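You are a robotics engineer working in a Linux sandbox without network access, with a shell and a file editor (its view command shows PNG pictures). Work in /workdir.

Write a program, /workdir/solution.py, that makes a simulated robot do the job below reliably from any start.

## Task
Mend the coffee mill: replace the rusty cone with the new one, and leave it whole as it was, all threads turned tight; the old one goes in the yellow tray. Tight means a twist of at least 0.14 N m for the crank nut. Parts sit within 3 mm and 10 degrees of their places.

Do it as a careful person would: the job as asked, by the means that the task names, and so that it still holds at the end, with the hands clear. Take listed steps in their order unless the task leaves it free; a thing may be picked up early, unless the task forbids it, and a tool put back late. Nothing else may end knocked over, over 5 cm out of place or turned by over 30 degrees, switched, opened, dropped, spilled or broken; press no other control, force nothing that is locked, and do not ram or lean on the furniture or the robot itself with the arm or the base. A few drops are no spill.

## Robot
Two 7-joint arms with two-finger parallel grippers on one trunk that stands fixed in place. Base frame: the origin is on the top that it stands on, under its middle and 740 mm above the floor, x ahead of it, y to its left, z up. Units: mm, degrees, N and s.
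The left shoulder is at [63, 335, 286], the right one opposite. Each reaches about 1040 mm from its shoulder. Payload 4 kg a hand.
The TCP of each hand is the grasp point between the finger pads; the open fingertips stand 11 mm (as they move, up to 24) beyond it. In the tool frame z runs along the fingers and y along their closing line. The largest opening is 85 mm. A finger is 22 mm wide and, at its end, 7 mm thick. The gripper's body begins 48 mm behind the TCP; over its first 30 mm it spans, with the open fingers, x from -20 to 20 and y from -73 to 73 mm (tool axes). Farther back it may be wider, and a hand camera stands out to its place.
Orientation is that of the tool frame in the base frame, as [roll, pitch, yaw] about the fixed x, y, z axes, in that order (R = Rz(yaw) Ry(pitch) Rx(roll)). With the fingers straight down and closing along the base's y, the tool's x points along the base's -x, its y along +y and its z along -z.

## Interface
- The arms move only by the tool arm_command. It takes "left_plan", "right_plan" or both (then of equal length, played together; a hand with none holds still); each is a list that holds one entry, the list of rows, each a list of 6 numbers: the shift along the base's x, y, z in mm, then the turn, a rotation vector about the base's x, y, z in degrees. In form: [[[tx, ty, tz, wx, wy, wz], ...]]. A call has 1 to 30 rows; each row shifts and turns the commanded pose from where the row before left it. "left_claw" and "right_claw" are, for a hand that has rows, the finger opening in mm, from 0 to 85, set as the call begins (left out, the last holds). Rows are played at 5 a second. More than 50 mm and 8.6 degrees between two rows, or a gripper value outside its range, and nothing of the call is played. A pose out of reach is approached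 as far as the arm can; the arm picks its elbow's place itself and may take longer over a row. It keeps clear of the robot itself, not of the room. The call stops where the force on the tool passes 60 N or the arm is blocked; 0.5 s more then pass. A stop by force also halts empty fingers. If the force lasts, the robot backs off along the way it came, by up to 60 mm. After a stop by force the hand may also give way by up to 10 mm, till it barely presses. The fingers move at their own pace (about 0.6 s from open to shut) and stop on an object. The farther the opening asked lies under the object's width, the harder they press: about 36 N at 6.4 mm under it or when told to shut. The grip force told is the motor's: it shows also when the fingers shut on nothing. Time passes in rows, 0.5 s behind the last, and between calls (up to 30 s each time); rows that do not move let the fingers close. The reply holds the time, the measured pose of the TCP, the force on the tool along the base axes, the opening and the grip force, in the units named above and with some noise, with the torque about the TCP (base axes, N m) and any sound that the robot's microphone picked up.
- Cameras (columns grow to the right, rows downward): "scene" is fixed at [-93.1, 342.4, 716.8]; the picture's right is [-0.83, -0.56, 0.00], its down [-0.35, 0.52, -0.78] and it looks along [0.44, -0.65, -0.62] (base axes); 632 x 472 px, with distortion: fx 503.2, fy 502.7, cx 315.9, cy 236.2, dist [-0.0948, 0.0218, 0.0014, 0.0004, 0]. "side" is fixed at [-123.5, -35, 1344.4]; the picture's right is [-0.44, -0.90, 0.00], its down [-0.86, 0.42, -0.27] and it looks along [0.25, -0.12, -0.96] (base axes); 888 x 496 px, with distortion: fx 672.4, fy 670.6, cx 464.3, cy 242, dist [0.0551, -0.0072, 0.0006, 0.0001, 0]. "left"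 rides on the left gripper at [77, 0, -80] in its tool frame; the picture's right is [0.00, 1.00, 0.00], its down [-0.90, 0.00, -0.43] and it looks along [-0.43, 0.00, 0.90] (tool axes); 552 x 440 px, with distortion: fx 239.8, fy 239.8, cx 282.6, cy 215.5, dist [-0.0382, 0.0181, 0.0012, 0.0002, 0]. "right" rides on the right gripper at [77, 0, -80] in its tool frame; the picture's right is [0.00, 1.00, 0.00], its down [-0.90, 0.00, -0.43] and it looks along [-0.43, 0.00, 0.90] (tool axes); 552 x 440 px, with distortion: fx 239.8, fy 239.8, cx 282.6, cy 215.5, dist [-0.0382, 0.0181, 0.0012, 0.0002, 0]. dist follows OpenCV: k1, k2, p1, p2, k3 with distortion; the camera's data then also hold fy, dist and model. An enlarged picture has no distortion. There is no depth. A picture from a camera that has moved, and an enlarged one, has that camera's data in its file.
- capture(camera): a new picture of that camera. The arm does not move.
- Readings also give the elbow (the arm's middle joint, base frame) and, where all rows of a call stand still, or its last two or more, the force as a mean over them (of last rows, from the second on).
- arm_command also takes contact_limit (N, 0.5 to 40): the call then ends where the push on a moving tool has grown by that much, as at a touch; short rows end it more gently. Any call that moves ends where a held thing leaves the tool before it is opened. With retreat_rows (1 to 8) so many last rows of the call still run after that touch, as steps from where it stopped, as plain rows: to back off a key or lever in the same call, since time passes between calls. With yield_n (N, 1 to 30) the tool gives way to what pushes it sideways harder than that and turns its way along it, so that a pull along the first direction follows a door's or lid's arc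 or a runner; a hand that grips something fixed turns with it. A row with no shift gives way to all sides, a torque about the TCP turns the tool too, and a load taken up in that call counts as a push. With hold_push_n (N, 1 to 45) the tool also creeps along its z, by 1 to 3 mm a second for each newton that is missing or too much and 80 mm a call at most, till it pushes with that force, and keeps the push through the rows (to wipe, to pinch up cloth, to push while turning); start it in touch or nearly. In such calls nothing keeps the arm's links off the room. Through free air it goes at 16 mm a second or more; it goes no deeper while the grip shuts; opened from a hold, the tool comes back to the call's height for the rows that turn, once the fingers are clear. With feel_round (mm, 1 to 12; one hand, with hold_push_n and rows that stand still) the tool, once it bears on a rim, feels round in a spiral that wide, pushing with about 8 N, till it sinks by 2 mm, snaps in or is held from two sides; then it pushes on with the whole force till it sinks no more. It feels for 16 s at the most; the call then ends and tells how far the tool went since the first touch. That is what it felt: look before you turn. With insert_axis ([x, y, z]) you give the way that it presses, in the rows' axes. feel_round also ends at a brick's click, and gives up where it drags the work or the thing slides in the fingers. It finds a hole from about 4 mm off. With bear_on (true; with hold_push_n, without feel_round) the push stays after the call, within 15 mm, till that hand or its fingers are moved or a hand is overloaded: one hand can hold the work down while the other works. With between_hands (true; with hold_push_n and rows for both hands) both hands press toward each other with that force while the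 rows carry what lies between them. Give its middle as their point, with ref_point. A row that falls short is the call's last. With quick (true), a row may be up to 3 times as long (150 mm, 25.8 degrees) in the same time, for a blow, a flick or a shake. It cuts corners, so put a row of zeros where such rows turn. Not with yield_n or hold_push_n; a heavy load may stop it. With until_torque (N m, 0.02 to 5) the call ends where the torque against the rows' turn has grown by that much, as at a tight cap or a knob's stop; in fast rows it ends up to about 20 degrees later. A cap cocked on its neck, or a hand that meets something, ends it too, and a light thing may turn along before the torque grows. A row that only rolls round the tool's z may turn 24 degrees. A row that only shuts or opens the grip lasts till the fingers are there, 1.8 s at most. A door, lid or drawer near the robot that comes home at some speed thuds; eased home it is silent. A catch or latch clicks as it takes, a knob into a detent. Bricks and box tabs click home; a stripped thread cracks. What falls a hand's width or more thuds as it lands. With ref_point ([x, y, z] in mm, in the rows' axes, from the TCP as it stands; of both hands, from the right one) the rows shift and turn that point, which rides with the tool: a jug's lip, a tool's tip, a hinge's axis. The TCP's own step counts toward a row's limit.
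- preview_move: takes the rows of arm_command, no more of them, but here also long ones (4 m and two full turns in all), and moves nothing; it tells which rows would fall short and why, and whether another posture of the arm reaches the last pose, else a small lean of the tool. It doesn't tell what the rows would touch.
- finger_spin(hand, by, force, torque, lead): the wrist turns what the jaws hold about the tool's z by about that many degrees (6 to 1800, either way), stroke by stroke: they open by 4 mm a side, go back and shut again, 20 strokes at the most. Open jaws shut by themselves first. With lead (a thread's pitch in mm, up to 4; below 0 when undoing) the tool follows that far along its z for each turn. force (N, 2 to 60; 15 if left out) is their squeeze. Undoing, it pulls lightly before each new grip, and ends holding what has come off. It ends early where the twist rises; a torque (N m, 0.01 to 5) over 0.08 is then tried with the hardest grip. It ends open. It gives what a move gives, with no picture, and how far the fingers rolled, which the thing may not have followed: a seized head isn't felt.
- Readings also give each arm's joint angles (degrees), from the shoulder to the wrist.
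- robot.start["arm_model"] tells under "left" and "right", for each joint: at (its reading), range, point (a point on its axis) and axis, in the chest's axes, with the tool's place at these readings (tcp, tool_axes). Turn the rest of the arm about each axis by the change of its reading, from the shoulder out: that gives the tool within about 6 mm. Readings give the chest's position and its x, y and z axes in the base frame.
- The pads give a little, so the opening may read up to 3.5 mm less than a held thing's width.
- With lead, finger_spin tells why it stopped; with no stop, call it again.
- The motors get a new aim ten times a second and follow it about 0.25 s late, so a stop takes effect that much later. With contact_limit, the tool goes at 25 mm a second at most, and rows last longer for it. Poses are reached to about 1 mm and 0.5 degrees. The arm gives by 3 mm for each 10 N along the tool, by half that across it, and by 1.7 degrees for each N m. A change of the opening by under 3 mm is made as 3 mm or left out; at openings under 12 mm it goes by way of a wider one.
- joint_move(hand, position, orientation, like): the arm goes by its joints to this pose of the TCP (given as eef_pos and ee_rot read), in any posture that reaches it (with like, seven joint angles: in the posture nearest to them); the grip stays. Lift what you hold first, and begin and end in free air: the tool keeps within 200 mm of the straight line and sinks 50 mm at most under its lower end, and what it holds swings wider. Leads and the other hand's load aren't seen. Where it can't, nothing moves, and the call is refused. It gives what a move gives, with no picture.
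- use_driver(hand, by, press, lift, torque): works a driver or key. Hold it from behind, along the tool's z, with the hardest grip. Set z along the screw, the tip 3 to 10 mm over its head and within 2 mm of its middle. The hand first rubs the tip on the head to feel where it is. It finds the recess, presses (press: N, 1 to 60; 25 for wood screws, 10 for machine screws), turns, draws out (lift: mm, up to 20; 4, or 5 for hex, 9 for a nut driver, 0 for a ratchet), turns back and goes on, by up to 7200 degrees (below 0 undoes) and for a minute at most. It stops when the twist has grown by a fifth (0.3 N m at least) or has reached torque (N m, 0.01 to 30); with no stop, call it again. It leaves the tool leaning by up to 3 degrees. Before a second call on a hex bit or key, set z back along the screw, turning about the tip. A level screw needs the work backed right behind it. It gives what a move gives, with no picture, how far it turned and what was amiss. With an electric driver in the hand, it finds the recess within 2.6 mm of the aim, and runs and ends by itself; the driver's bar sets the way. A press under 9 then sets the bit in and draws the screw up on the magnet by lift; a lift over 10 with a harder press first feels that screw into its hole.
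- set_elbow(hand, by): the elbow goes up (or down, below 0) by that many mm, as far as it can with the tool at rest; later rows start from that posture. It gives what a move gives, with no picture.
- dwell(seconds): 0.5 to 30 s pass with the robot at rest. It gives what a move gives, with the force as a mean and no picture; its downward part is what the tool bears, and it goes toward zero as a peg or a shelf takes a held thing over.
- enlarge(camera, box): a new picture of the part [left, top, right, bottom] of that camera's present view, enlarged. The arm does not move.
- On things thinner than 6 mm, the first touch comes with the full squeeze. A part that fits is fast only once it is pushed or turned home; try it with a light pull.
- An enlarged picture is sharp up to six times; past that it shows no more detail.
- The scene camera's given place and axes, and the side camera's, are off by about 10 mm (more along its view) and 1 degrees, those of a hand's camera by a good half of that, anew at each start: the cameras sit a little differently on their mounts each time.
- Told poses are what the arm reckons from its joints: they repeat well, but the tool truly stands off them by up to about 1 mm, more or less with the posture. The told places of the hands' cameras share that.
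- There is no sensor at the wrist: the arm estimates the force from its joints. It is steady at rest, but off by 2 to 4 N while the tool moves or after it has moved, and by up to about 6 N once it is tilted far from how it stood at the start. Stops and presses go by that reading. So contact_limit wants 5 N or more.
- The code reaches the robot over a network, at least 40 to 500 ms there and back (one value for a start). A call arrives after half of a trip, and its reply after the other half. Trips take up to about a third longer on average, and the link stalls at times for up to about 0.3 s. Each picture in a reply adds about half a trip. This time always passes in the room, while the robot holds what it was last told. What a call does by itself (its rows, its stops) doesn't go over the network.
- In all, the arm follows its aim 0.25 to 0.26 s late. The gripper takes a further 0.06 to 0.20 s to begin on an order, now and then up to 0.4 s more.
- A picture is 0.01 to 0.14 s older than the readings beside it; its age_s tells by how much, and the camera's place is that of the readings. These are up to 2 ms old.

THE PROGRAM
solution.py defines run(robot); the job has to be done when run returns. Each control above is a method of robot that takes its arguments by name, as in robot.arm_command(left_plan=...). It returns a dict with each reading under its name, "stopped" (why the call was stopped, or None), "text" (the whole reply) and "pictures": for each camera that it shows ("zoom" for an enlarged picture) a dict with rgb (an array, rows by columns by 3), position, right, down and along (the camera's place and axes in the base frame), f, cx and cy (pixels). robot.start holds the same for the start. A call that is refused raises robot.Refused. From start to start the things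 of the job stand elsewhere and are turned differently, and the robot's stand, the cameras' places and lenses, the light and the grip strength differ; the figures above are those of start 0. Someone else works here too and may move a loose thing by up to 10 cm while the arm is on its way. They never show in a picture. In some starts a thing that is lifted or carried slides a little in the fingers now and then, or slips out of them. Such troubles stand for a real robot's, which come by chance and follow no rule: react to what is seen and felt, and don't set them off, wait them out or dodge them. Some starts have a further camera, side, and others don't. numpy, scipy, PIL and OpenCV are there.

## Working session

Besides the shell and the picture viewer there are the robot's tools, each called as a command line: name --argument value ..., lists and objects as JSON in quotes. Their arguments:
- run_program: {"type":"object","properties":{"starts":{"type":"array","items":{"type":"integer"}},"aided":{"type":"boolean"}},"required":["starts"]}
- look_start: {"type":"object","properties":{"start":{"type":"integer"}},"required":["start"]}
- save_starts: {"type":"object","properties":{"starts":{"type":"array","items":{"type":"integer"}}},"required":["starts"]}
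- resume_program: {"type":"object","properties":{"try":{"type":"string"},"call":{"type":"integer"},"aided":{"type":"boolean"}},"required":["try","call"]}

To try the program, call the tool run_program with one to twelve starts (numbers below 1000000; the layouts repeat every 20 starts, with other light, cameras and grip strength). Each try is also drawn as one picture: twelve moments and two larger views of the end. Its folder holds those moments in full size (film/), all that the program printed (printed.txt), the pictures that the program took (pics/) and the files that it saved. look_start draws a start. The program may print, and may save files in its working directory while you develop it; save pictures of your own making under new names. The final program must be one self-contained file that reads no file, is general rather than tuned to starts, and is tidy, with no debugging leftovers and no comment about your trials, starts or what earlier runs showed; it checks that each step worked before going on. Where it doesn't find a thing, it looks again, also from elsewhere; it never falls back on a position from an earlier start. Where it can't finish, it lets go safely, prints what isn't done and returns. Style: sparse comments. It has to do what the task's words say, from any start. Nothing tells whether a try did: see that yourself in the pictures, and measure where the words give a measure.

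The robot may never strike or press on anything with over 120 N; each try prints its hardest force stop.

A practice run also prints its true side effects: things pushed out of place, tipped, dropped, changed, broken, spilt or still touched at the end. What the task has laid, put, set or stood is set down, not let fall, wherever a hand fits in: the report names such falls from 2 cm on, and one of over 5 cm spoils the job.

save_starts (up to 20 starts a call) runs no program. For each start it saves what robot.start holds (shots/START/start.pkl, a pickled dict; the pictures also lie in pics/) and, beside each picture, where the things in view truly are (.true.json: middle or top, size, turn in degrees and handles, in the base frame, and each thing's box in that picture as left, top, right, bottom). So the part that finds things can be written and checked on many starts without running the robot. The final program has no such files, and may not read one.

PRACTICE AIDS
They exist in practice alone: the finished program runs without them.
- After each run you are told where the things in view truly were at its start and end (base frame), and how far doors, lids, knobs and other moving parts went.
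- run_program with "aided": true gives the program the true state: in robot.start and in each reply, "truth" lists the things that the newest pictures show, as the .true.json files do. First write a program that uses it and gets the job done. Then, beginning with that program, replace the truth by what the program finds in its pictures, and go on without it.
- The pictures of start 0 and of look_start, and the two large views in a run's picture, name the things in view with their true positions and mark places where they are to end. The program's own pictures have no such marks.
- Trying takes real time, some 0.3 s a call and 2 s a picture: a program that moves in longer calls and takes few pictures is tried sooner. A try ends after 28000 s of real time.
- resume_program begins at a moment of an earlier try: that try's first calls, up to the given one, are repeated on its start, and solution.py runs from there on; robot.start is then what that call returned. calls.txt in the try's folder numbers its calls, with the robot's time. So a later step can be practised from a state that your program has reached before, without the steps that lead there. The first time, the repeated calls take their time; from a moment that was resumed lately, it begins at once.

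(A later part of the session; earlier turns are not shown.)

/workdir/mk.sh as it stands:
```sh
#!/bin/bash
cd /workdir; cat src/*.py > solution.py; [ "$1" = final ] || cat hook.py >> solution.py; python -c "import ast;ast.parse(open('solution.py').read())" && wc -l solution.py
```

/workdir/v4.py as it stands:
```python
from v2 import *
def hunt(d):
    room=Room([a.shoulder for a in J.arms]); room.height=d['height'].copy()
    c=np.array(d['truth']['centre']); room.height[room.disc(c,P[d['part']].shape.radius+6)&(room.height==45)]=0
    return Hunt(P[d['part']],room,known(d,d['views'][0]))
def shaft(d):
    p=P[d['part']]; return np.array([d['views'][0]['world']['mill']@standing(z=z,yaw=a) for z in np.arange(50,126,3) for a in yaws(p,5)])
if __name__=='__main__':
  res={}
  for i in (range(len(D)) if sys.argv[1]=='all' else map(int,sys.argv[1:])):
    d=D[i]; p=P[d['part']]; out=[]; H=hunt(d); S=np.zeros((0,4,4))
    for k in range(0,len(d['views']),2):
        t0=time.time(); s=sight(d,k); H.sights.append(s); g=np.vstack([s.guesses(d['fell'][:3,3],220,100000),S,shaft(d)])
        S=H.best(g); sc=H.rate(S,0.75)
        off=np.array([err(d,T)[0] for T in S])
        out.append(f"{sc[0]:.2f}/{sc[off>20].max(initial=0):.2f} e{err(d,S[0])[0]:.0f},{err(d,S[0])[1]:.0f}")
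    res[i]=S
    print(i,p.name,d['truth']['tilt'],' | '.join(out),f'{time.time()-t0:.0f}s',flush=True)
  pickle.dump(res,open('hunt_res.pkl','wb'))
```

```bash
cd /workdir; sed -n 1,400p src/f_job.py
```

```text
# ---------------------------------------------------------------- the job

CARRY, HOVER, SWEEP = 195.0, 70.0, 190.0
AREA = ((450, 0), (250, 330), (250, -330), (60, 170), (60, -170), (450, 300), (450, -300))
LIKELY, SURE = 0.34, 0.5

Plan = namedtuple("Plan", "arm grasp target pose")


class Job:
    def __init__(self, robot):
        readings = dict(robot.start)
        self.arms = [Arm(robot, readings, name) for name in ("left", "right")]
        self.room = Room([arm.shoulder for arm in self.arms])
        lit = (-2.5, 1.0)
        self.mill = Thing("mill", joined((MILL, standing()), (SHAFT, standing())), 180,
                          np.vstack([square(47, 47, 50.5), square(35, 35, RIM)]), [lit, (0.3, 1.4), (-0.15, 0.3)])
        self.tray = Thing("tray", TRAY, 180, square(30, 24, TRAY_FLOOR), [lit, (0.04, 0.35), (0.2, 1.1)], TRAY_WALLS)
        skirt = np.vstack([ring(12.3, 8, n=6), ring(6.7, 31, n=4)])
        self.rusty = Part("rusty cone", CONE, 40, skirt, [(-3, 0.2), (0.1, 0.6), (0.0, 0.28)], standing(z=50), 11.5 * Z)
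        self.new = Part("new cone", CONE, 40, skirt, [(-2.5, 1.3), (-0.1, 0.12), (-0.1, 0.1)], standing(z=50), 11.5 * Z)
        self.bar = Part("bridge bar", BAR, 180, grid((-42, -30, -18, 18, 30, 42), [0], [9]),
                        [(-3, -0.2), (-0.06, 0.14), (-0.08, 0.1)], standing(z=RIM), 5.4 * Z)
        self.crank = Part("crank", CRANK, 360, ring(5, 33, KNOB_X, n=6), [lit, (0.08, 0.35), (0.08, 0.36)],
                          standing(z=102, yaw=-90), (45, 0, 13))
        self.nut = Part("crank nut", NUT, 0, ring(9, 13, n=8), [lit, (0.06, 0.42), (0.2, 0.9)],
                        standing(z=NUT_LOOSE), 10.8 * Z)
        self.nut.seat = standing(z=NUT_TIGHT)
        self.things = [self.mill, self.tray, self.rusty, self.new, self.bar, self.crank, self.nut]
        self.whole = [self.new, self.bar, self.crank, self.nut]
        self.mounted = [self.rusty, self.bar, self.nut]
        self.fallen = {}  # parts yet to be picked up, each with the height of the stack that hinders it
        self.arm, self.barred, self.troubles = None, [], 0
        self.studied = self.tight = False

    # what stands where

    def around(self, *without):
        held = [arm.part for arm in self.arms]
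        return [(thing.body, thing.pose) for thing in self.things
                if thing.pose is not None and thing not in without and thing not in held]

    def screens(self, thing, T):
        """What may hide the thing if it stands at T."""
        held = [(arm.part.body, arm.pose @ arm.held) for arm in self.arms if arm.part not in (None, thing)]
        if thing is self.mill:
            return held + [(part.body, T @ part.seat) for part in self.mounted]
        return held + self.around(thing)

    def note(self, thing, T):
        if thing.period == 180 and thing.pose is not None and T[:3, 0] @ thing.pose[:3, 0] < 0:
            T = T @ standing(yaw=180)
        thing.pose, thing.lost = T, False
        if thing is self.mill:
            for part in self.mounted:
                part.pose = T @ part.seat

    def hidden(self, arm, view):
        """The pixels that the robot itself and its load take up."""
        load = pieces(arm.part.shape, arm.pose @ arm.held) if arm.part else []
        links = [link for other in self.arms for link in other.links()[:2 if other is arm else 4]]
        links = [link for link in links if apply(inverse(view.pose), link)[:, 2].min() > 30]
        return view.stencil(pieces(*view.screens[0]) + load + links, grow=round(view.f / 80))

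    def map_room(self, arm, view):
        hidden = self.hidden(arm, view)
        known = view.stencil([p for item in self.around() for p in pieces(*item)], grow=round(view.f / 35))
        self.room.carve(view, (bare_table(view, hidden) | known) & ~hidden)
        self.room.block(np.zeros(2), 58, 700)
        for other in self.arms:
            self.room.block(other.shoulder, 52, 700)

    # finding things

    def examine(self, arm, thing, T, reach):
        """Fit a thing that rests near T to a close-up. Gives how well it fits, and its pose."""
        view = arm.see(apply(T, thing.shape.bulk), reach + 4)
        screens = self.screens(thing, T)
        blur = max(0.7, thing.shape.radius / 60)
        shifts = grid(span(reach, blur), span(reach, blur), [0])
        spins = [T @ standing(yaw=a) for a in yaws(thing, 5)] if thing.round else [
            frame(T[:3, 3], turn(Z * a) @ T[:3, :3]) for a in span(reach, 2)]
        scores = np.array([scan(view, thing.shape, S, shifts, blur, screens) for S in spins])
        i, j = np.unravel_index(scores.argmax(), scores.shape)
        T = fit([view], thing.shape, shifted(spins[i], shifts[j]), (2, 2, 0.3 * (thing is self.mill), 0, 0, 3), 2, screens)
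        return self.quality(view, thing, T), T

    def quality(self, view, thing, T):
        screens = self.screens(thing, T)
        share, length = agreement([view], thing.shape, T, screens)
        return share * min(1.0, length / (2.5 * thing.shape.radius), 0.3 + 2 * colour_share(view, thing, T, screens))

    def pick_out(self, arm, view, thing, centre, reach):
        """Look for the thing in a wide view. Gives how well the best find fits, and its pose."""
        blur = 1.6 if thing.shape.radius < 40 else 3.0
        cells = grid(span(reach, 1.2 * blur), span(reach, 1.2 * blur), [0]) + (*centre[:2], 0)
        cells = cells[view.covers(view.project(cells), -20)]
        rests = [standing(yaw=a) for a in yaws(thing, 20 if thing.round else 5)]
        best = 0.0, None
        for T in spot(view, thing, cells, rests, blur, bare_table(view, self.hidden(arm, view)), count=5):
            best = max(best, self.examine(arm, thing, T, 4), key=lambda found: found[0])
            if best[0] > SURE:
                break
        return best

    def search(self, thing):
        """Look for an upright thing from one side after another, first round the place where it was last."""
        print(f"Looking for the {thing.name}.")
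        last, eyes = [] if thing.pose is None else [thing.pose[:2, 3]] * 3, []
        for place in [*last, *AREA]:
            arm = self.go_and_see(np.array([*place, 0.0]), 380, eyes)
            if arm:
                view = arm.see_all(sharp=True)
                quality, T = self.pick_out(arm, view, thing, place, 200)
                if quality > LIKELY + 0.05:
                    self.note(thing, T)
                    self.map_room(arm, view)
                    return
        raise Beyond(f"the {thing.name} is not to be seen")

    def sight(self, arm, part):
        view = arm.see_all(sharp=True)
        explained = [view.stencil(pieces(thing.shape, thing.pose), 3) & view.coloured(thing)
                     for thing in self.things[1:] if thing is not part]
        return Sight(view, part, self.around(part), self.hidden(arm, view), np.any(explained, 0))

    def hunt(self, part):
        """Look for a part that may lie any way up, from several sides of one place after another."""
        print(f"Looking for the {part.name}.")
        if part in self.mounted:
            self.mounted.remove(part)
        hints = np.array([self.mill.pose @ standing(z=z, yaw=a) for z in range(50, 126, 3) for a in yaws(part, 5)])
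        last = apply(part.pose, part.shape.middle)[:2]
        for place, looks in [(last, 6), *[(place, 3) for place in AREA]]:
            hunt, eyes = Hunt(part, self.room, self.around(part)), []
            centre = aim = np.array([*place, 60.0 * (np.linalg.norm(place - self.mill.pose[:2, 3]) < 80)])
            for needed in (np.inf, 1.2, 0.84, 0.78, 0.72, 0.68)[:looks]:
                arm = self.go_and_see(aim, 250 if looks > 3 else 330, eyes)
                if not arm:
                    continue
                score, T = hunt.add(self.sight(arm, part), centre, hints)
                if score > needed:
                    return self.found(part, T, [sight.view for sight in hunt.sights])
                aim = apply(T, part.shape.middle) if score > 0.62 else centre
        raise Beyond(f"the {part.name} is not to be seen")

    def found(self, part, T, views):
        part.pose, part.views, part.lost = T, views, False
        seat = inverse(self.mill.pose) @ T
        if np.hypot(*seat[:2, 3]) < 4 and lean(seat) < 22 and seat[2, 3] < SHAFT_TOP:
            part.seat = standing(z=seat[2, 3], yaw=bearing(seat[:, 0])) if lean(seat) < 9 else seat
            part.views = []
            self.mounted.append(part)
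            self.note(self.mill, self.mill.pose)

    def look_again(self, arm, thing):
        """Check where a thing lies before it is touched."""
        if thing.views:
            view, screens = arm.see(apply(thing.pose, thing.shape.bulk)), self.screens(thing, thing.pose)
            T = fit([*thing.views, view], thing.shape, thing.pose, (1, 1, 1, 3, 3, 3), 2, screens, pivot=thing.shape.middle)
            share, length = agreement([view], thing.shape, T, screens)
            there = share > LIKELY - 0.06 or length < 2 * thing.shape.radius
        else:
            quality, T = self.examine(arm, thing, thing.pose, 6)
            there = quality > LIKELY
        if not there:
            thing.lost = True
            raise Hindered(f"the {thing.name} was not where it had been")
        self.note(thing, T)

    def check_hold(self, arm):
        """Measure how the part lies in the fingers. Tells whether it lies about as it was thought to."""
        part, T = arm.part, arm.pose @ arm.held
        view = arm.see(apply(T, part.shape.bulk), 9)
        pivot = arm.grasp.middle
        about = frame(apply(T, pivot), arm.pose[:3, :3])
        shifts = grid(span(8, 0.7), [0], span(8, 0.7))
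        starts = [T]
        for pitch in span(24, 6):
            S = nudge(T, np.array([0, 0, 0, 0, pitch, 0]), about)
            moves = shifts @ about[:3, :3].T
            starts.append(shifted(S, moves[scan(view, part.shape, S, moves, 0.7).argmax()]))
        starts = [T] + sorted(starts[1:], key=lambda S: -agreement([view], part.shape, S, slack=0.7)[0])[:3]
        spread = (1.0, 0.3, 0.7, 0.4, 1.5, 0.6)
        fits = [fit([view], part.shape, S, spread, 1.5, axes=about, pivot=pivot) for S in starts]
        shares = [agreement([view], part.shape, S)[0] for S in fits]
        S = fits[np.argmax(np.add(shares, [0.04, 0, 0, 0]))]
        arm.held = inverse(arm.pose) @ S
        return np.linalg.norm(apply(S, pivot) - apply(T, pivot)) < 3 and askew(S, T) < 6

    # moving about

    def cost(self, arm, poses, opening, known, backs=(0, 30, HOVER), prior=0.0):
        """What speaks against each tool pose and the straight way to it. Of many poses, only the likeliest are tried."""
        strain = np.max([arm.strain(backed(poses, by)) for by in backs], 0)
        total = prior + 10 * strain.clip(0) ** 3 + INFEASIBLE * (strain > 1) + (0 if self.arm in (None, arm) else 8)
        for T in self.barred:
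            total += 20 * (np.linalg.norm((poses - T)[:, :3] * [200, 200, 200, 1], axis=(1, 2)) < 110)
        order = np.argsort(total)
        tried, total[order[100:]] = order[:100][total[order[:100]] < INFEASIBLE], INFEASIBLE
        if len(tried):
            coarse, fine = (np.vstack([hand_points(opening, detail) - Z * by for by in backs])
                            for detail in (False, len(poses) <= 24))
            total[tried] += self.room.crowding(poses[tried], coarse) + squeeze(poses[tried], fine, known)
        return total

    def park(self, arm):
        goal = arm.from_polar(HOME, 80 * arm.side, 450, 0, 0, 0)
        if apart(arm.pose, goal) > 40:
            self.route(arm, goal)

    def route(self, arm, goal, claw=None):
        """Up, across and down, by the lowest way that clears everything."""
        arm.aim = start = arm.pose
        points = hand_points(max(round(arm.opening), claw or 0))
        if arm.part:
            points = np.vstack([points, apply(arm.held, arm.part.points)])
        ways = []
        for bulge, margin in grid((0, -40, 50, -80, 100, -130), (22, 11, 0)):
            across = self.room.arch(arm.swing(start, goal, bulge), points, self.around(), margin)
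            risk = 20 * self.room.trespass(across, points).max() - 7 * margin
            ways.append((across[:, 2, 3].max() + abs(bulge) + risk, [start, *across, goal]))
        for _, way in sorted(ways, key=lambda item: item[0]):
            path = paced(way, 32 if arm.part else 45)
            if arm.reaches(path):
                arm.follow(path, claw)
                arm.raise_elbow()
                return
        self.barred.append(goal)
        raise Hindered(f"the {arm.name} arm has no clear way")

    def travel(self, arm, goal, claw=None):
        for other in self.arms:
            if other is not arm:
                self.park(other)
        self.route(arm, goal, claw)

    def go_and_see(self, point, distance, eyes):
        """Aim a hand's camera at the point, from a side that differs from the earlier `eyes`. Gives the arm, or None."""
        poses = np.array([tool((0, 0, 0), yaw, tilt) for yaw in range(0, 360, 15) for tilt in (0, 15, 30, 45)])
        poses[:, :3, 3] = point - poses[:, :3, :3] @ apply(CAMERA, Z * distance)
        lenses = (poses @ CAMERA)[:, :3, 3]
        seen = sum(14 * np.exp(-(np.linalg.norm(lenses - eye, axis=1) / (0.45 * distance)) ** 2) for eye in eyes)
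        arms = [arm for arm in self.arms if arm.part] or self.arms
        costs = np.array([self.cost(arm, poses, 85, self.around(), (0, -20), seen) for arm in arms])
        i, j = np.unravel_index(costs.argmin(), costs.shape)
        if costs[i, j] >= INFEASIBLE:
            return None
        eyes.append(lenses[j])
        try:
            self.travel(arms[i], poses[j], None if arms[i].part else 85)
        except Hindered:
            return None
        return arms[i]

    # choosing a grasp and a place

    def free_spots(self, part, lying):
        """Poses on bare table near the mill, within easy reach of the working arm, and their costs."""
        gaps = self.room.gaps(self.around(part) + [(CRANK, self.mill.pose @ self.crank.home)])
        places = grid(span(420, 20), span(420, 20), [0]) + self.mill.pose[:3, 3] * [1, 1, 0]
        away = np.linalg.norm(places - self.mill.pose[:3, 3], axis=1)
        reach = np.linalg.norm((places - self.arm.shoulder)[:, :2], axis=1)
        keep = (away > 140) & (reach > 290) & (reach < 610) & (gaps[self.room.index(places)] > 30)
        spins = np.array([standing(yaw=a) @ lying for a in range(0, 360, 20)])
        poses = np.repeat(spins[None], keep.sum(), 0)
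        poses[..., :3, 3] += places[keep, None]
        poses = poses.reshape(-1, 4, 4)
        gap = gaps[self.room.index(swept(poses, part.points[::3]))].min(1)
        cost = away / 40 + ((reach - 450) / 110) ** 2 + (130 - places[:, 0]).clip(0) / 10
        cost = np.repeat(cost[keep], len(spins)) + ((62 - gap).clip(0) / 10) ** 2
        return poses[gap > 15], cost[gap > 15]

    def places(self, part, target, lying):
        """The poses in which the part may be let go there, and their costs."""
        if target == "aside":
            return self.free_spots(part, lying)
        if target == "tray":
            return np.array([self.tray.pose @ standing(z=TRAY_FLOOR, yaw=a) @ lying for a in range(0, 360, 15)]), 0.0
        spins = np.arange(0, 360, part.period or 15)
        poses = np.array([self.mill.pose @ part.home @ standing(yaw=a) for a in spins])
        return poses, (spins > 0) * (0.0 if part.round else 18.0)

    def grasps(self, part):
        """The ways to take the part, with a first guess of their costs: (cost, kind, arm, grasp)."""
        for arm in self.arms:
            if arm.part is part:
                way = inverse(arm.held)
                return [(0.0, None, arm, arm.grasp._replace(way=way, plain=arm.grasp.plain and lean(way) > 171))]
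        if part in self.mounted:
            ways = [(0.0, 0 if part.round else yaw, plain_grasp(part, yaw)) for yaw in range(0, 360, 15 if part.round else 180)]
        else:
            ways = loose_grasps(part, self.around(part))
        poses, options = np.array([part.pose @ grasp.way for _, _, grasp in ways]).reshape(-1, 4, 4), []
        for arm in [self.arm] if part in self.mounted else self.arms:
            near = apart(arm.pose, part.pose) < 150
            for (cost, kind, grasp), T, strain in zip(ways, poses, arm.strain(poses)):
                if strain < 1:
                    cost += (180 - lean(T)) / 6 + 10 * max(strain, 0) ** 3 + near * min(askew(T, arm.pose) / 10, 4)
                    options.append((cost + 8 * (arm is not self.arm), kind, arm, grasp))
        return options

    def pick_cost(self, arm, part, grasp):
        """What speaks against taking the part so, and against drawing it out along the fingers."""
        if arm.part:
            return 0.0
        T = part.pose @ grasp.way
        way_out = np.array([shifted(part.pose, -T[:3, 2] * by) for by in range(6, 70, 8)])
        if part not in self.mounted and clearance(swept(way_out, part.points), self.around(part), 0).min() < -1.5:
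            return INFEASIBLE
        return self.cost(arm, T[None], grasp.opening, self.around(), (0, 7, 15, 25, 38, 52, HOVER))[0]

    def plan(self, part):
        """Who takes the part how, and where it is put; by way of the table if no one grasp serves both ends."""
        where, options = self.destination(part), []
        for cost, kind, arm, grasp in self.grasps(part):
            if where == "mill" and grasp.plain and arm is self.arm:
                options.append((cost, (kind, arm, where), grasp, None))
            for target in ("tray", "aside") if where == "tray" else ("aside",):
                last, lying = release(part, grasp, 0.1 if target == "tray" else 1.0)
                options.append((cost + last + 30 * (target != where), (kind, arm, target), grasp, lying))
        best, least, served = None, INFEASIBLE, []
        for cost, key, grasp, lying in sorted(options, key=lambda option: option[0]):
            _, arm, target = key
            if cost >= least or len(served) > 30:
                break
            cost += INFEASIBLE if served.count(key) > 2 else self.pick_cost(arm, part, grasp)
            if cost < least:
                served.append(key)
                poses, prior = self.places(part, target, lying)
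                known = [] if target == "mill" else self.around(part)
                costs = self.cost(arm, poses @ grasp.way, round(grasp.width + 8), known, prior=prior)
                if cost + costs.min(initial=INFEASIBLE) < least:
                    best, least = Plan(arm, grasp, target, poses[costs.argmin()]), cost + costs.min()
        if not best:
            raise Beyond(f"no hand can get at the {part.name}")
        return best

    # taking and putting

    def take(self, part):
        """Go to the part and pick it up, unless a closer look calls for another way."""
        base = self.mill if part in self.mounted else part
        arm, grasp, _, _ = self.plan(part)
        self.travel(arm, backed(part.pose @ grasp.way, HOVER), grasp.opening)
        self.look_again(arm, base)
        taker, grasp, _, _ = self.plan(part)
        goal = part.pose @ grasp.way
        if taker is not arm or askew(goal, arm.pose) > 25:
            self.troubles += 1
            return
        arm.line(backed(goal, HOVER), claw=grasp.opening)
        arm.settle(backed(goal, 28))
        self.look_again(arm, base)
        if part.round and not part.views:
            goal = shifted(goal, apply(part.pose, grasp.middle) - apply(goal @ inverse(grasp.way), grasp.middle))
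        else:
            goal = part.pose @ grasp.way
        arm.settle(backed(goal, 28))
        if arm.feel(goal, 10) and apart(arm.pose, goal) > 3:
            self.give_up(arm, goal, f"the fingers met something on the way to the {part.name}")
        arm.settle(goal)
        arm.grip(0)
        if not -4 < arm.opening - grasp.width < 2.5:
            arm.grip(grasp.opening)
            self.give_up(arm, goal, f"the fingers did not close on the {part.name}")
        self.lift(arm, part, grasp)

    def give_up(self, arm, goal, why):
        self.barred.append(goal)
        arm.line(backed(goal, HOVER), 15)
        raise Hindered(why)

    def lift(self, arm, part, grasp):
        held, start, mounted = inverse(arm.pose) @ part.pose, arm.aim, part in self.mounted
        arm.part, arm.grasp, arm.held = part, grasp, shifted(held, -Y * apply(held, grasp.middle)[1])
        if mounted:
            self.mounted.remove(part)
            stuck = arm.feel(shifted(start, Z * (SHAFT_TOP + 8 - part.pose[2, 3])), 12)
        else:
            stuck = part.views and arm.feel(backed(start, 55), 14)
        if stuck:
            arm.feel(start, 7)
            arm.release(grasp.opening)
            self.mounted += [part] * mounted
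            self.give_up(arm, start, f"the {part.name} sticks")
        self.fallen.pop(part, None)
        part.views = []

    def spot_is_free(self, arm, T):
        view = arm.see_all()
        hidden = self.hidden(arm, view)
        points = (apply(T, arm.part.points)[::2, None] + ring(14, 0, n=6)).reshape(-1, 3) * [1, 1, 0]
        points = points[view.pick(~ndimage.binary_dilation(hidden, iterations=8), points)]
        taken = points[~view.pick(bare_table(view, hidden), points)]
        if len(taken) <= 0.1 * len(points) + 2:
            return True
        self.room.block(taken.mean(0), 30, 50)
```

```bash
cd /workdir; sed -n 401,750p src/f_job.py; cat hook.py; cat ed.py; cat rv.py
```

```text
        return False

    def set_down(self, arm, T, target):
        part = arm.part
        self.travel(arm, shifted(T @ inverse(arm.held), Z * HOVER))
        if target == "tray":
            before = self.tray.pose
            self.look_again(arm, self.tray)
            T = shifted(T, (self.tray.pose - before)[:3, 3])
        elif not self.spot_is_free(arm, T):
            raise Hindered("the spot is taken")
        arm.line(shifted(T @ inverse(arm.held), Z * 35))
        if not self.check_hold(arm):
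            raise Hindered(f"the {part.name} has shifted in the fingers")
        floor = TRAY_FLOOR * (target == "tray")
        calm = lean(T @ inverse(part.rest)) < 4 and T[2, 3] < floor + 4
        goal = T @ inverse(arm.held)
        arm.line(shifted(goal, Z * 30))
        arm.feel(shifted(goal, -Z * (4 if calm else 0)), 6)
        if arm.pose[2, 3] > goal[2, 3] + 4:
            arm.line(shifted(goal, Z * HOVER))
            self.barred.append(goal)
            if target == "aside":
                self.room.block(T[:3, 3], 35, 30)
            raise Hindered(f"something lay under the {part.name}")
        arm.release(round(arm.grasp.width + (15 if calm and target == "aside" else 8)))
        part.pose, part.lost = shifted(T, Z * calm * (floor + part.rest[2, 3] - T[2, 3])), not calm
        self.progress()
        arm.line(backed(arm.aim, HOVER), 45 if calm else 8)
        if calm:
            self.look_again(arm, part)

    def set_on_mill(self, arm, T):
        part = arm.part
        seat = inverse(self.mill.pose) @ T
        self.travel(arm, raised(T @ inverse(arm.held), CARRY))
        self.look_again(arm, self.mill)
        T = self.mill.pose @ seat
        above = shifted(T, Z * (SHAFT_TOP + 5 - T[2, 3]) + heading(137 * part.misses) * min(0.4 * part.misses, 1.2))
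        arm.line(shifted(above @ inverse(arm.held), Z * 7))
        if not self.check_hold(arm):
            raise Hindered(f"the {part.name} has shifted in the fingers")
        arm.settle(above @ inverse(arm.held))
        goal = shifted(arm.aim, Z * (T[2, 3] - above[2, 3] - 3))
        for limit in (7, 11):
            arm.feel(goal, limit)
            short = (arm.pose @ arm.held)[2, 3] - T[2, 3]
            if short < 1.8:
                break
        else:
            part.misses += 1
            arm.feel(shifted(arm.aim, Z * (above[2, 3] - T[2, 3] - short + 5)), 15)
            raise Hindered(f"the {part.name} stopped {short:.0f} mm short of its seat")
        arm.release(round(arm.grasp.width + 15))
        part.pose, part.seat, part.misses = T, seat, 0
        self.mounted.append(part)
        self.progress()
        arm.line(backed(arm.aim, HOVER))
        if self.examine(arm, part, T, 2)[0] < LIKELY - 0.1:
            part.lost = True
            raise Hindered(f"the {part.name} is not to be seen on its seat")

    # the nut

    def nut_grasp(self, roll):
        return plain_grasp(self.nut, bearing(self.mill.pose[:3, 3] - self.arm.shoulder) + roll)

    def on_nut(self, roll):
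        return standing(*self.nut.pose[:3, 3]) @ self.nut_grasp(roll).way

    def set_nut(self, height):
        self.nut.seat = standing(z=height)
        self.nut.pose = self.mill.pose @ self.nut.seat

    def reach_for_nut(self):
        """Check the mill's place, put the open fingers round the nut, and measure how high it stands."""
        arm, nut = self.arm, self.nut
        self.travel(arm, backed(self.on_nut(0), 50), NUT_OPENING)
        self.look_again(arm, self.mill)
        arm.settle(backed(self.on_nut(0), 22))
        view = arm.see(apply(nut.pose, NUT.bulk), 10)
        rises = span(7, 0.3)[:, None] * Z
        T = shifted(nut.pose, rises[scan(view, NUT, nut.pose, rises, 0.5).argmax()])
        T = fit([view], NUT, T, (0.05, 0.3, 2, 0, 0, 0), 1.5, axes=arm.pose)
        if agreement([view], NUT, T)[0] < 0.25:
            nut.lost = True
            raise Hindered("the nut is not on the shaft")
        self.set_nut(T[2, 3] - self.mill.pose[2, 3])
        if arm.feel(self.on_nut(0), 10):
            raise Hindered("the fingers met something on the way to the nut")
        return nut.seat[2, 3]

    def roll_to(self, roll, rise=0.0, step=23.0):
        arm = self.arm
        angle = roll - arm.polar(arm.aim)[5]
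        n = int(abs(angle) / step) + 1
        arm.follow([frame(arm.aim[:3, 3] + Z * rise * t, turn(Z * angle * t) @ arm.aim[:3, :3])
                    for t in np.arange(1, n + 1) / n])

    def stroke(self):
        """Undo the nut by one sweep of the wrist, and keep hold of it."""
        arm, rise = self.arm, PITCH * SWEEP / 360
        arm.grip(NUT_OPENING)
        self.roll_to(-SWEEP / 2)
        arm.settle(self.on_nut(-SWEEP / 2))
        arm.grip(0)
        if not -4 < arm.opening - self.nut_grasp(0).width < 2.5:
            raise Hindered("the fingers did not close on the nut")
        self.roll_to(SWEEP / 2, rise, 20)
        self.set_nut(min(self.nut.seat[2, 3] + rise, NUT_LOOSE))

    def undo_nut(self):
        """Run the nut up its thread, watching that it follows, then try after each stroke whether it is free."""
        arm, self.tight = self.arm, False
        for _ in range(7):
            strokes = int((NUT_LOOSE - 0.5 - self.reach_for_nut()) / PITCH * 360 / SWEEP - 0.8)
            if strokes < 1:
                break
            for _ in range(min(strokes, 6)):
                self.stroke()
            arm.grip(NUT_OPENING)
            self.roll_to(0)
        else:
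            raise Unfinished("the nut does not follow its thread")
        for _ in range(9):
            self.stroke()
            aim, before = arm.aim, arm.pose
            arm.play([shifted(aim, Z * rise) for rise in (1, 2, 3, 4, 4)])
            if arm.pose[2, 3] > before[2, 3] + 2.5:
                self.set_nut(NUT_LOOSE)
                self.nut.pose = shifted(self.nut.pose, (arm.pose - before)[:3, 3])
                return self.lift(arm, self.nut, self.nut_grasp(0))
            arm.line(aim)
        raise Hindered("the nut does not come off")

    def tighten_nut(self):
        """Turn the nut until it stands low and has twice borne a twist well above the one asked for."""
        arm, firm, torque = self.arm, 0, 2.5 * TIGHT
        height = self.reach_for_nut()
        for _ in range(10):
            by = np.clip(360 * (height - NUT_TIGHT) / PITCH, 200, 900)
            stop = arm.call("finger_spin", hand=arm.name, by=float(by), lead=PITCH, force=30, torque=torque)["stopped"]
            arm.grip(NUT_OPENING)
            self.roll_to(0)
            before, height = height, self.reach_for_nut()
            low = height < NUT_TIGHT + 1.9
            firm = firm + 1 if low and "rose to the torque" in (stop or "") else 0
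            if firm == 2:
                print(f"The nut stands at {height:.1f} mm and has borne {torque:.2f} N m.")
                self.tight = True
                return self.progress()
            if low and not firm and before < NUT_TIGHT + 1.9:
                torque = max(0.8 * torque, 1.5 * TIGHT)
        raise Unfinished("the nut does not go tight")

    # the whole

    def survey(self):
        for arm in sorted(self.arms, key=lambda arm: -arm.pose[2, 3]):
            out, azimuth, _, *attitude = arm.polar(arm.aim)
            arm.follow(paced(arm.swing(arm.aim, arm.from_polar(HOME, azimuth, 450, *attitude))))
        for arm in self.arms:
            arm.follow(paced(arm.swing(arm.aim, tool((330, 170 * arm.side, 450), 0, 8))))
            arm.raise_elbow()
        views = {}
        for arm in self.arms:
            if not (arm.calibrate() or arm.calibrate()):
                raise Unfinished(f"the {arm.name} camera does not show the fingers as it should")
            arm.white = table_colour(arm.see_all())
            views[arm] = arm.see_all(sharp=True)
        for thing in (self.mill, self.tray, self.new):
            best = 0.0, None
            for arm, view in views.items():
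                if best[0] < SURE:
                    best = max(best, self.pick_out(arm, view, thing, (300, 0), 560), key=lambda found: found[0])
            if best[0] > LIKELY:
                self.note(thing, best[1])
        if self.mill.pose is not None:
            self.find_crank(views.values())
        for arm, view in views.items():
            self.map_room(arm, view)
        for thing in (self.mill, self.tray, self.new):
            if thing.pose is None:
                self.search(thing)
        self.arm = min(self.arms, key=lambda arm: abs(np.linalg.norm((self.mill.pose[:3, 3] - arm.shoulder)[:2]) - 470))

    def find_crank(self, views):
        """See how the bar and the crank point. The mill's x is along the bar, its -y on the crank's side."""
        def best(part, angles):
            poses = [self.mill.pose @ standing(z=part.seat[2, 3], yaw=a) for a in angles]
            return max(poses, key=lambda T: sum(scan(view, part.shape, T, np.zeros((1, 3)), 1.5, screens)[0]
                                                + 0.2 * colour_share(view, part, T) for view in views))

        screens = [(NUT, self.nut.pose)]
        crank = fit(views, CRANK, best(self.crank, range(0, 360, 3)), (0, 0, 0, 0, 0, 3), 3, screens)
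        screens.append((CRANK, crank))
        T = best(self.bar, (0, 90)) @ inverse(self.bar.seat)
        self.mill.pose = T @ standing(yaw=180 * (crank[:3, 0] @ T[:3, 1] > 0))
        self.crank.home = self.crank.seat = inverse(self.mill.pose) @ crank
        self.mounted = [self.rusty, self.bar, self.crank, self.nut]
        self.note(self.mill, self.mill.pose)

    def study_mill(self):
        """Look at the whole mill from three sides, which also tells the camera's place more exactly."""
        arm, views = self.arm, []
        for roll in (-70, 70, 0):
            self.travel(arm, backed(self.on_nut(roll), 95), 85)
            self.look_again(arm, self.mill)
            if views and apart(first, self.mill.pose) > 5:
                raise Hindered("the mill has been moved")
            first = self.mill.pose
            views.append(arm.see(apply(self.mill.pose, ring(92, 60)), 5))
        self.find_crank(views)
        whole = joined((self.mill.shape, standing()), *[(part.shape, part.seat) for part in self.mounted[1:]])
        T, change = adjust([(view, whole, (), None) for view in views] + arm.pad_sights, self.mill.pose,
                           (2, 2, 0.5, 0, 0, 2), 2, mount_spread=(1, 1, 1, 0.3, 0.3, 0.3))
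        arm.mount = arm.mount @ change
        self.note(self.mill, T)
        self.find_crank(views)
        self.studied = True

    def in_tray(self):
        x, y, z = apply(inverse(self.tray.pose) @ self.rusty.pose, CONE.middle)
        return abs(x) < 44 and abs(y) < 37 and z < 30 and not any(arm.part is self.rusty for arm in self.arms)

    def due(self):
        """The part that is next to go on the mill, if the stack is right so far and nothing else comes first."""
        n = len(self.mounted)
        return self.whole[n] if n < 4 and self.mounted == self.whole[:n] and self.in_tray() else None

    def destination(self, part):
        if part is self.rusty:
            return "tray"
        return "mill" if part is self.due() and all(other is part for other in self.fallen) else "aside"

    def take_off(self):
        if self.mounted[-1] is self.nut:
            self.undo_nut()
        else:
            self.take(self.mounted[-1])

    def pick_up(self, part):
        """Get a fallen part back. Where it cannot be seen or reached, parts of the mill come off first."""
        if part in self.mounted or len(self.mounted) >= self.fallen[part]:
            return self.take_off()
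        try:
            self.hunt(part) if part.lost else self.take(part)
        except Beyond as trouble:
            if not self.mounted:
                raise
            print(f"Trouble: {trouble}.")
            part.lost, self.fallen[part] = True, len(self.mounted)

    def inspect(self):
        """A last look at the tray and at what lies in it."""
        arm = self.go_and_see(self.tray.pose[:3, 3], 200, [])
        if arm:
            self.look_again(arm, self.tray)
            self.look_again(arm, self.rusty)

    def step(self):
        """Do the one thing that is next. Tells whether the job is done."""
        holder = next((arm for arm in self.arms if arm.part), None)
        lost = next((thing for thing in self.things if thing.lost and thing not in self.fallen), None)
        if lost in (self.mill, self.tray):
            self.search(lost)
        elif not self.studied:
            self.study_mill()
        elif holder:
            _, _, target, T = self.plan(holder.part)
            self.set_on_mill(holder, T) if target == "mill" else self.set_down(holder, T, target)
        elif lost:
            self.hunt(lost)
            if lost in self.mounted and not lost.alike(lost.seat, lost.home, 3 + 5 * (lost is self.nut), 10):
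                self.fallen[lost] = np.inf
        elif self.fallen:
            self.pick_up(list(self.fallen)[-1])
        elif self.mounted != self.whole[:len(self.mounted)]:
            self.take_off()
        elif not self.in_tray():
            self.take(self.rusty)
        elif self.due():
            self.take(self.due())
        elif not self.tight:
            self.tighten_nut()
        else:
            self.inspect()
            return True
        return False

    def progress(self):
        self.barred, self.troubles = [], 0

    def mend(self):
        self.survey()
        for _ in range(110):
            try:
                if self.step():
                    return
            except Dropped as drop:
                arm, part = drop.args
                print(f"Trouble: the {part.name} slipped out of the fingers.")
                part.lost, self.fallen[part] = True, np.inf
                arm.grip(arm.grasp.opening)
                arm.play(paced([arm.aim, backed(arm.aim, 45)], 20))
            except Hindered as trouble:
                print(f"Trouble: {trouble}.")
                self.troubles += 1
            if self.troubles > 12:
                break
        raise Unfinished("too much went wrong")

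    def undone(self):
        tasks = [] if self.studied and self.in_tray() else ["put the rusty cone in the tray"]
        tasks += [f"fit the {part.name}" for n, part in enumerate(self.whole, 1) if self.mounted[:n] != self.whole[:n]]
        return tasks + ["tighten the nut"] * (not self.tight)

    def withdraw(self):
        """Set down whatever is still held, and take the hands away."""
        for arm in self.arms:
            try:
                if arm.part:
                    poses, costs = self.free_spots(arm.part, release(arm.part, self.grasps(arm.part)[0][3], 0.1)[1])
                    costs = self.cost(arm, poses @ inverse(arm.held), arm.grasp.opening, self.around(), prior=costs)
                    self.set_down(arm, poses[costs.argmin()], "aside")
            except (Hindered, Dropped, ValueError):
                pass
            lower, arm.part = arm.part, None
            if lower:
                arm.feel(shifted(arm.aim, -Z * arm.aim[2, 3]), 6)
            if arm.opening < NUT_OPENING - 5:
                arm.grip(arm.opening + 10)
            arm.play(paced([arm.aim, raised(backed(arm.aim, 40), 240)]))


def run(robot):
    job = Job(robot)
    try:
        job.mend()
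        print("The mill is mended.")
    except (Unfinished, Hindered, robot.Refused) as trouble:
        print(f"Stopping, as {trouble}. Not done: {', '.join(job.undone()) or 'the last check'}.")
    job.withdraw()


# ---- dev hooks
import pickle as _pk, time as _tm, traceback as _tb
_REC=[]; _TR={}; _J=[None]; _LOG=open('trace.txt','w'); _N=[0]; _print=print
_NAMES={'mill':'coffee mill','tray':'scrap','crank':'mill crank'}
def _t(): return _J[0].arms[0].readings['time'] if _J[0] else 0
def _log(*a): _print(f'#{_N[0]} t={_t():.0f}',*a,file=_LOG,flush=True)
def print(*a): _print(f'#{_N[0]} t={_t():.0f}',*a); _log('>>',*a)
def _ps(T): return 'None' if T is None else f"({T[0,3]:.1f},{T[1,3]:.1f},{T[2,3]:.1f} y{bearing(T[:,0]):.1f} l{lean(T):.1f})"
def _tru(th):
    t=_TR.get(_NAMES.get(th.name,th.name)); return '' if not t else f"TRUE {t.get('centre',t.get('top'))} y{t['yaw']} t{t.get('tilt')}"
class _R:
    def __init__(s,r): s.r=r; s.start=r.start; s.Refused=r.Refused
    def __getattr__(s,n):
        def f(**k):
            r=getattr(s.r,n)(**k); _N[0]+=1
            for t in r.get('truth') or []: _TR[t['name']]=t
            ex=[l for l in r['text'].split('\n') if not l.startswith(('left_','right_','time','chest','right joints','left joints'))]
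            if n=='preview_move':
                if 'every row is in reach' not in r['text']: _log('  preview',r['text'][:300])
            elif n!='enlarge':
                h=k.get('hand') or ('left' if 'left_plan' in k else 'right')
                _log('  ',n,h,{a:(len(b[0]) if 'plan' in a else b) for a,b in k.items() if a!='hand'},r[h+'_eef_pos'],r[h+'_ee_rot'],'F',r[h+'_wrist_force'],'M',r[h+'_moment'][2],'w',r[h+'_grip_width'],'el',r[h+'_elbow'],'q7',r[h+'_joint angles'][6],r['stopped'] or '',[l[:200] for l in ex if 'heard' in l or 'reach' in l or n=='finger_spin'])
            return r
        return f
def _keep(tag,view,items):
    _REC.append(dict(tag=f'{_N[0]} {tag}',jpg=cv2.imencode('.png',view.rgb)[1],f=view.f,cx=view.centre[0],cy=view.centre[1],pose=view.pose,white=view.white,tool=view.screens[0][1] if view.screens else None,w=_W[0],items=items,
        world={t.name:t.pose for t in _J[0].things},truth=dict(_TR),mounted=[p.name for p in _J[0].mounted]))
_V=[None]; _W=[0]
def _wrap(cls,name,after):
    old=getattr(cls,name)
    def f(self,*a,**k):
        pre=a[0].held if name=='check_hold' else None
        r=old(self,*a,**k); after(self,r,pre,*a,**k); return r
    setattr(cls,name,f)
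def _view(s,r,_,p): _V[0]=r; _W[0]=s.opening
_wrap(Arm,'view',_view)
_wrap(Arm,'see_all',lambda s,r,_,**k:_keep('all',r,[]))
def _ex(s,r,_,arm,th,T,*a,**k):
    _log('examine',th.name,f'q={r[0]:.2f}',f'col={colour_share(_V[0],th,r[1],s.screens(th,r[1])):.2f}',_ps(r[1]),'from',_ps(T),_tru(th)); _keep(f'{th.name} {r[0]:.2f}',_V[0],[(th.name,r[1])])
_wrap(Job,'examine',_ex)
def _ch(s,r,pre,arm):
    d=arm.held@inverse(pre); g=arm.grasp.middle
    _log('hold',arm.part.name,f'ok={r} q={agreement([_V[0]],arm.part.shape,arm.pose@arm.held)[0]:.2f} shift',(apply(arm.held,g)-apply(pre,g)).round(2),'turn',rotvec(d).round(1),_ps(arm.pose@arm.held),_tru(arm.part)); _keep(f'hold {r}',_V[0],[(arm.part.name,arm.pose@arm.held)])
_wrap(Job,'check_hold',_ch)
_wrap(Job,'plan',lambda s,r,_,p:_log('plan',p.name,_ps(p.pose),r.arm.name,'mid',r.grasp.middle,'at',apply(inverse(r.grasp.way),r.grasp.middle).round(1),'w',r.grasp.width,r.grasp.opening,'picktilt',round(180-lean(p.pose@r.grasp.way)),r.target,_ps(r.pose),'puttilt',round(180-lean(r.pose@r.grasp.way))))
def _add(s,r,_,sight,*a): _log('hunt',s.part.name,f'{r[0]:.2f}',_ps(r[1]),apply(r[1],s.part.shape.middle).round(1),_tru(s.part)); _REC[-1]['items']=[(s.part.name,r[1])]; _REC[-1]['tag']+=f' hunt {r[0]:.2f}'
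_wrap(Hunt,'add',_add)
_ola=Job.look_again
def _la(s,arm,th):
    try: _ola(s,arm,th)
    finally:
        if th.views: _log('relook',th.name,np.round(agreement([_V[0]],th.shape,th.pose,s.screens(th,th.pose)),2),_ps(th.pose),_tru(th)); _keep('relook',_V[0],[(th.name,th.pose)])
Job.look_again=_la
def _nut(s,r,_): _log('nut',round(r,2),_tru(s.nut)); _keep(f'nut {r:.2f}',_V[0],[('crank nut',s.nut.pose)])
_wrap(Job,'reach_for_nut',_nut)
def _cal(s,r,_): D=inverse(CAMERA)@s.mount; _log('cal',s.name,r,D[:3,3].round(2),rotvec(D).round(2),[round(agreement([v],sh,np.eye(4))[0],2) for v,sh,_,_ in s.pad_sights])
_wrap(Arm,'calibrate',_cal)
_wrap(Job,'study_mill',lambda s,r,_:(_cal(s.arm,0,0),_log('mill',_ps(s.mill.pose),'crank',_ps(s.crank.seat))))
_wrap(Job,'__init__',lambda s,r,_,robot:_J.__setitem__(0,s))
_run=run
def run(robot):
    t0=_tm.time(); c0=_tm.process_time()
    try: _run(_R(robot))
    except Exception: _print(_tb.format_exc()[-1500:])
    finally:
        _pk.dump(dict(rec=_REC,height=_J[0].room.height),open('rec.pkl','wb')); _print('real',round(_tm.time()-t0),'cpu',round(_tm.process_time()-c0))
def sub(f,a,b):
    f='/workdir/src/'+f; s=open(f).read(); assert s.count(a)==1,(f,a,s.count(a)); open(f,'w').write(s.replace(a,b))
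def cut(f,a,b,new):
    f='/workdir/src/'+f; s=open(f).read(); assert s.count(a)==1,(a,s.count(a)); i=s.index(a); j=s.index(b,i+1) if b else len(s); open(f,'w').write(s[:i]+new+s[j:])
"""rv.py RUN [cols scale idx...]: list or draw the recorded views"""
import sys
from dev import *
SH={'mill':joined((MILL,standing()),(SHAFT,standing())),'tray':TRAY,'rusty cone':CONE,'new cone':CONE,'bridge bar':BAR,'crank':CRANK,'crank nut':NUT}
def recs(r): return pickle.load(open(glob.glob(f'/workdir/runs/{r}/rec.pkl')[0],'rb'))['rec']
def mkview(e):
    return View(dict(rgb=cv2.imdecode(e['jpg'],1),f=e['f'],cx=e['cx'],cy=e['cy']),e['pose'],[(gripper(round(e['w'])),e['tool'])] if e['tool'] is not None else [],e['white'])
if __name__=='__main__':
    R=recs(sys.argv[1])
    if len(sys.argv)==2: print(' | '.join(f"{i}:{e['tag']}" for i,e in enumerate(R)))
    else:
        ims=[]
        for i in sys.argv[4:]:
            e=R[int(i.rstrip('p'))]; v=mkview(e)
            im=v.rgb if i.endswith('p') else draw(v,[(SH[n],T) for n,T in e['items']])
            ims.append(lab(cv2.resize(im,(552,440),interpolation=cv2.INTER_AREA),f"{i} {e['tag']}"))
        sheet(ims,'view/a.png',int(sys.argv[2]),float(sys.argv[3]))
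```

```bash
cd /workdir; ./mk.sh; cat w1.py
```

```text
1979 solution.py
from v4 import *
res=pickle.load(open('hunt_res.pkl','rb'))
def setup(i):
    d=D[i]; e=d['views'][0]; p=P[d['part']]
    J.room=hunt(d).room; J.room.update()
    for n,T in e['world'].items(): P[n].pose=T if T is not None else standing(2000,0,0); P[n].views=[]
    for n,T in d['seats'].items(): P[n].seat=T
    J.crank.home=J.crank.seat; J.mounted=[P[n] for n in e['mounted']]; J.fallen={p:np.inf}; J.barred=[]
    J.arm=min(J.arms,key=lambda arm: abs(np.linalg.norm((J.mill.pose[:3,3]-arm.shoulder)[:2])-470))
    J.found(p,res[i],[1]); return p
def show(p):
    t0=time.time()
    try: r=J.plan(p)
    except Beyond: return 'BEYOND',None
    g=r.grasp; end=p.ends[COMPASS.query(-r.pose[2,:3])[1]]
    gap=clearance(apply(p.pose@g.way,hand_points(g.opening,True)),J.around(p),10).min()
    return f"{r.arm.name[0]}{'*' if r.arm is J.arm else ''} mid{g.middle.astype(int).tolist()} at{(apply(inverse(g.way),g.middle)-Z*23).round()[[0,2]].astype(int).tolist()} w{g.width:.0f}+{g.opening-g.width:.0f} gap{gap:.1f} t{180-lean(p.pose@g.way):.0f}>{180-lean(r.pose@g.way):.0f} {r.target} l{lean(r.pose):.0f}>{np.degrees(np.arccos(-end[2])):.0f} z{apply(r.pose,p.hull)[:,2].min():.0f} {time.time()-t0:.0f}s",(r,end)
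if __name__=='__main__':
  for i in (range(len(D)) if sys.argv[1]=='all' else map(int,sys.argv[1:])):
    p=setup(i); out=[]
    for k in range(5):
        s,r=show(p); out.append(s)
        if r is None:
            if not J.mounted: break
            top=J.mounted.pop(); top.pose=standing(2000,0,0); out[-1]='off '+top.name[-4:]; continue
        r,end=r
        if r.target!='aside' or end[2]<-0.99: break
        if p in J.mounted: J.mounted.remove(p)
        T=frame(r.pose[:3,3],turn(between(r.pose[:3,:3]@end,-Z))@r.pose[:3,:3]); T[2,3]-=apply(T,p.hull)[:,2].min(); p.pose=T
    print(i,p.name[-5:],D[i]['truth']['tilt'],'M' if p in J.mounted else '',' | '.join(out),flush=True)
```

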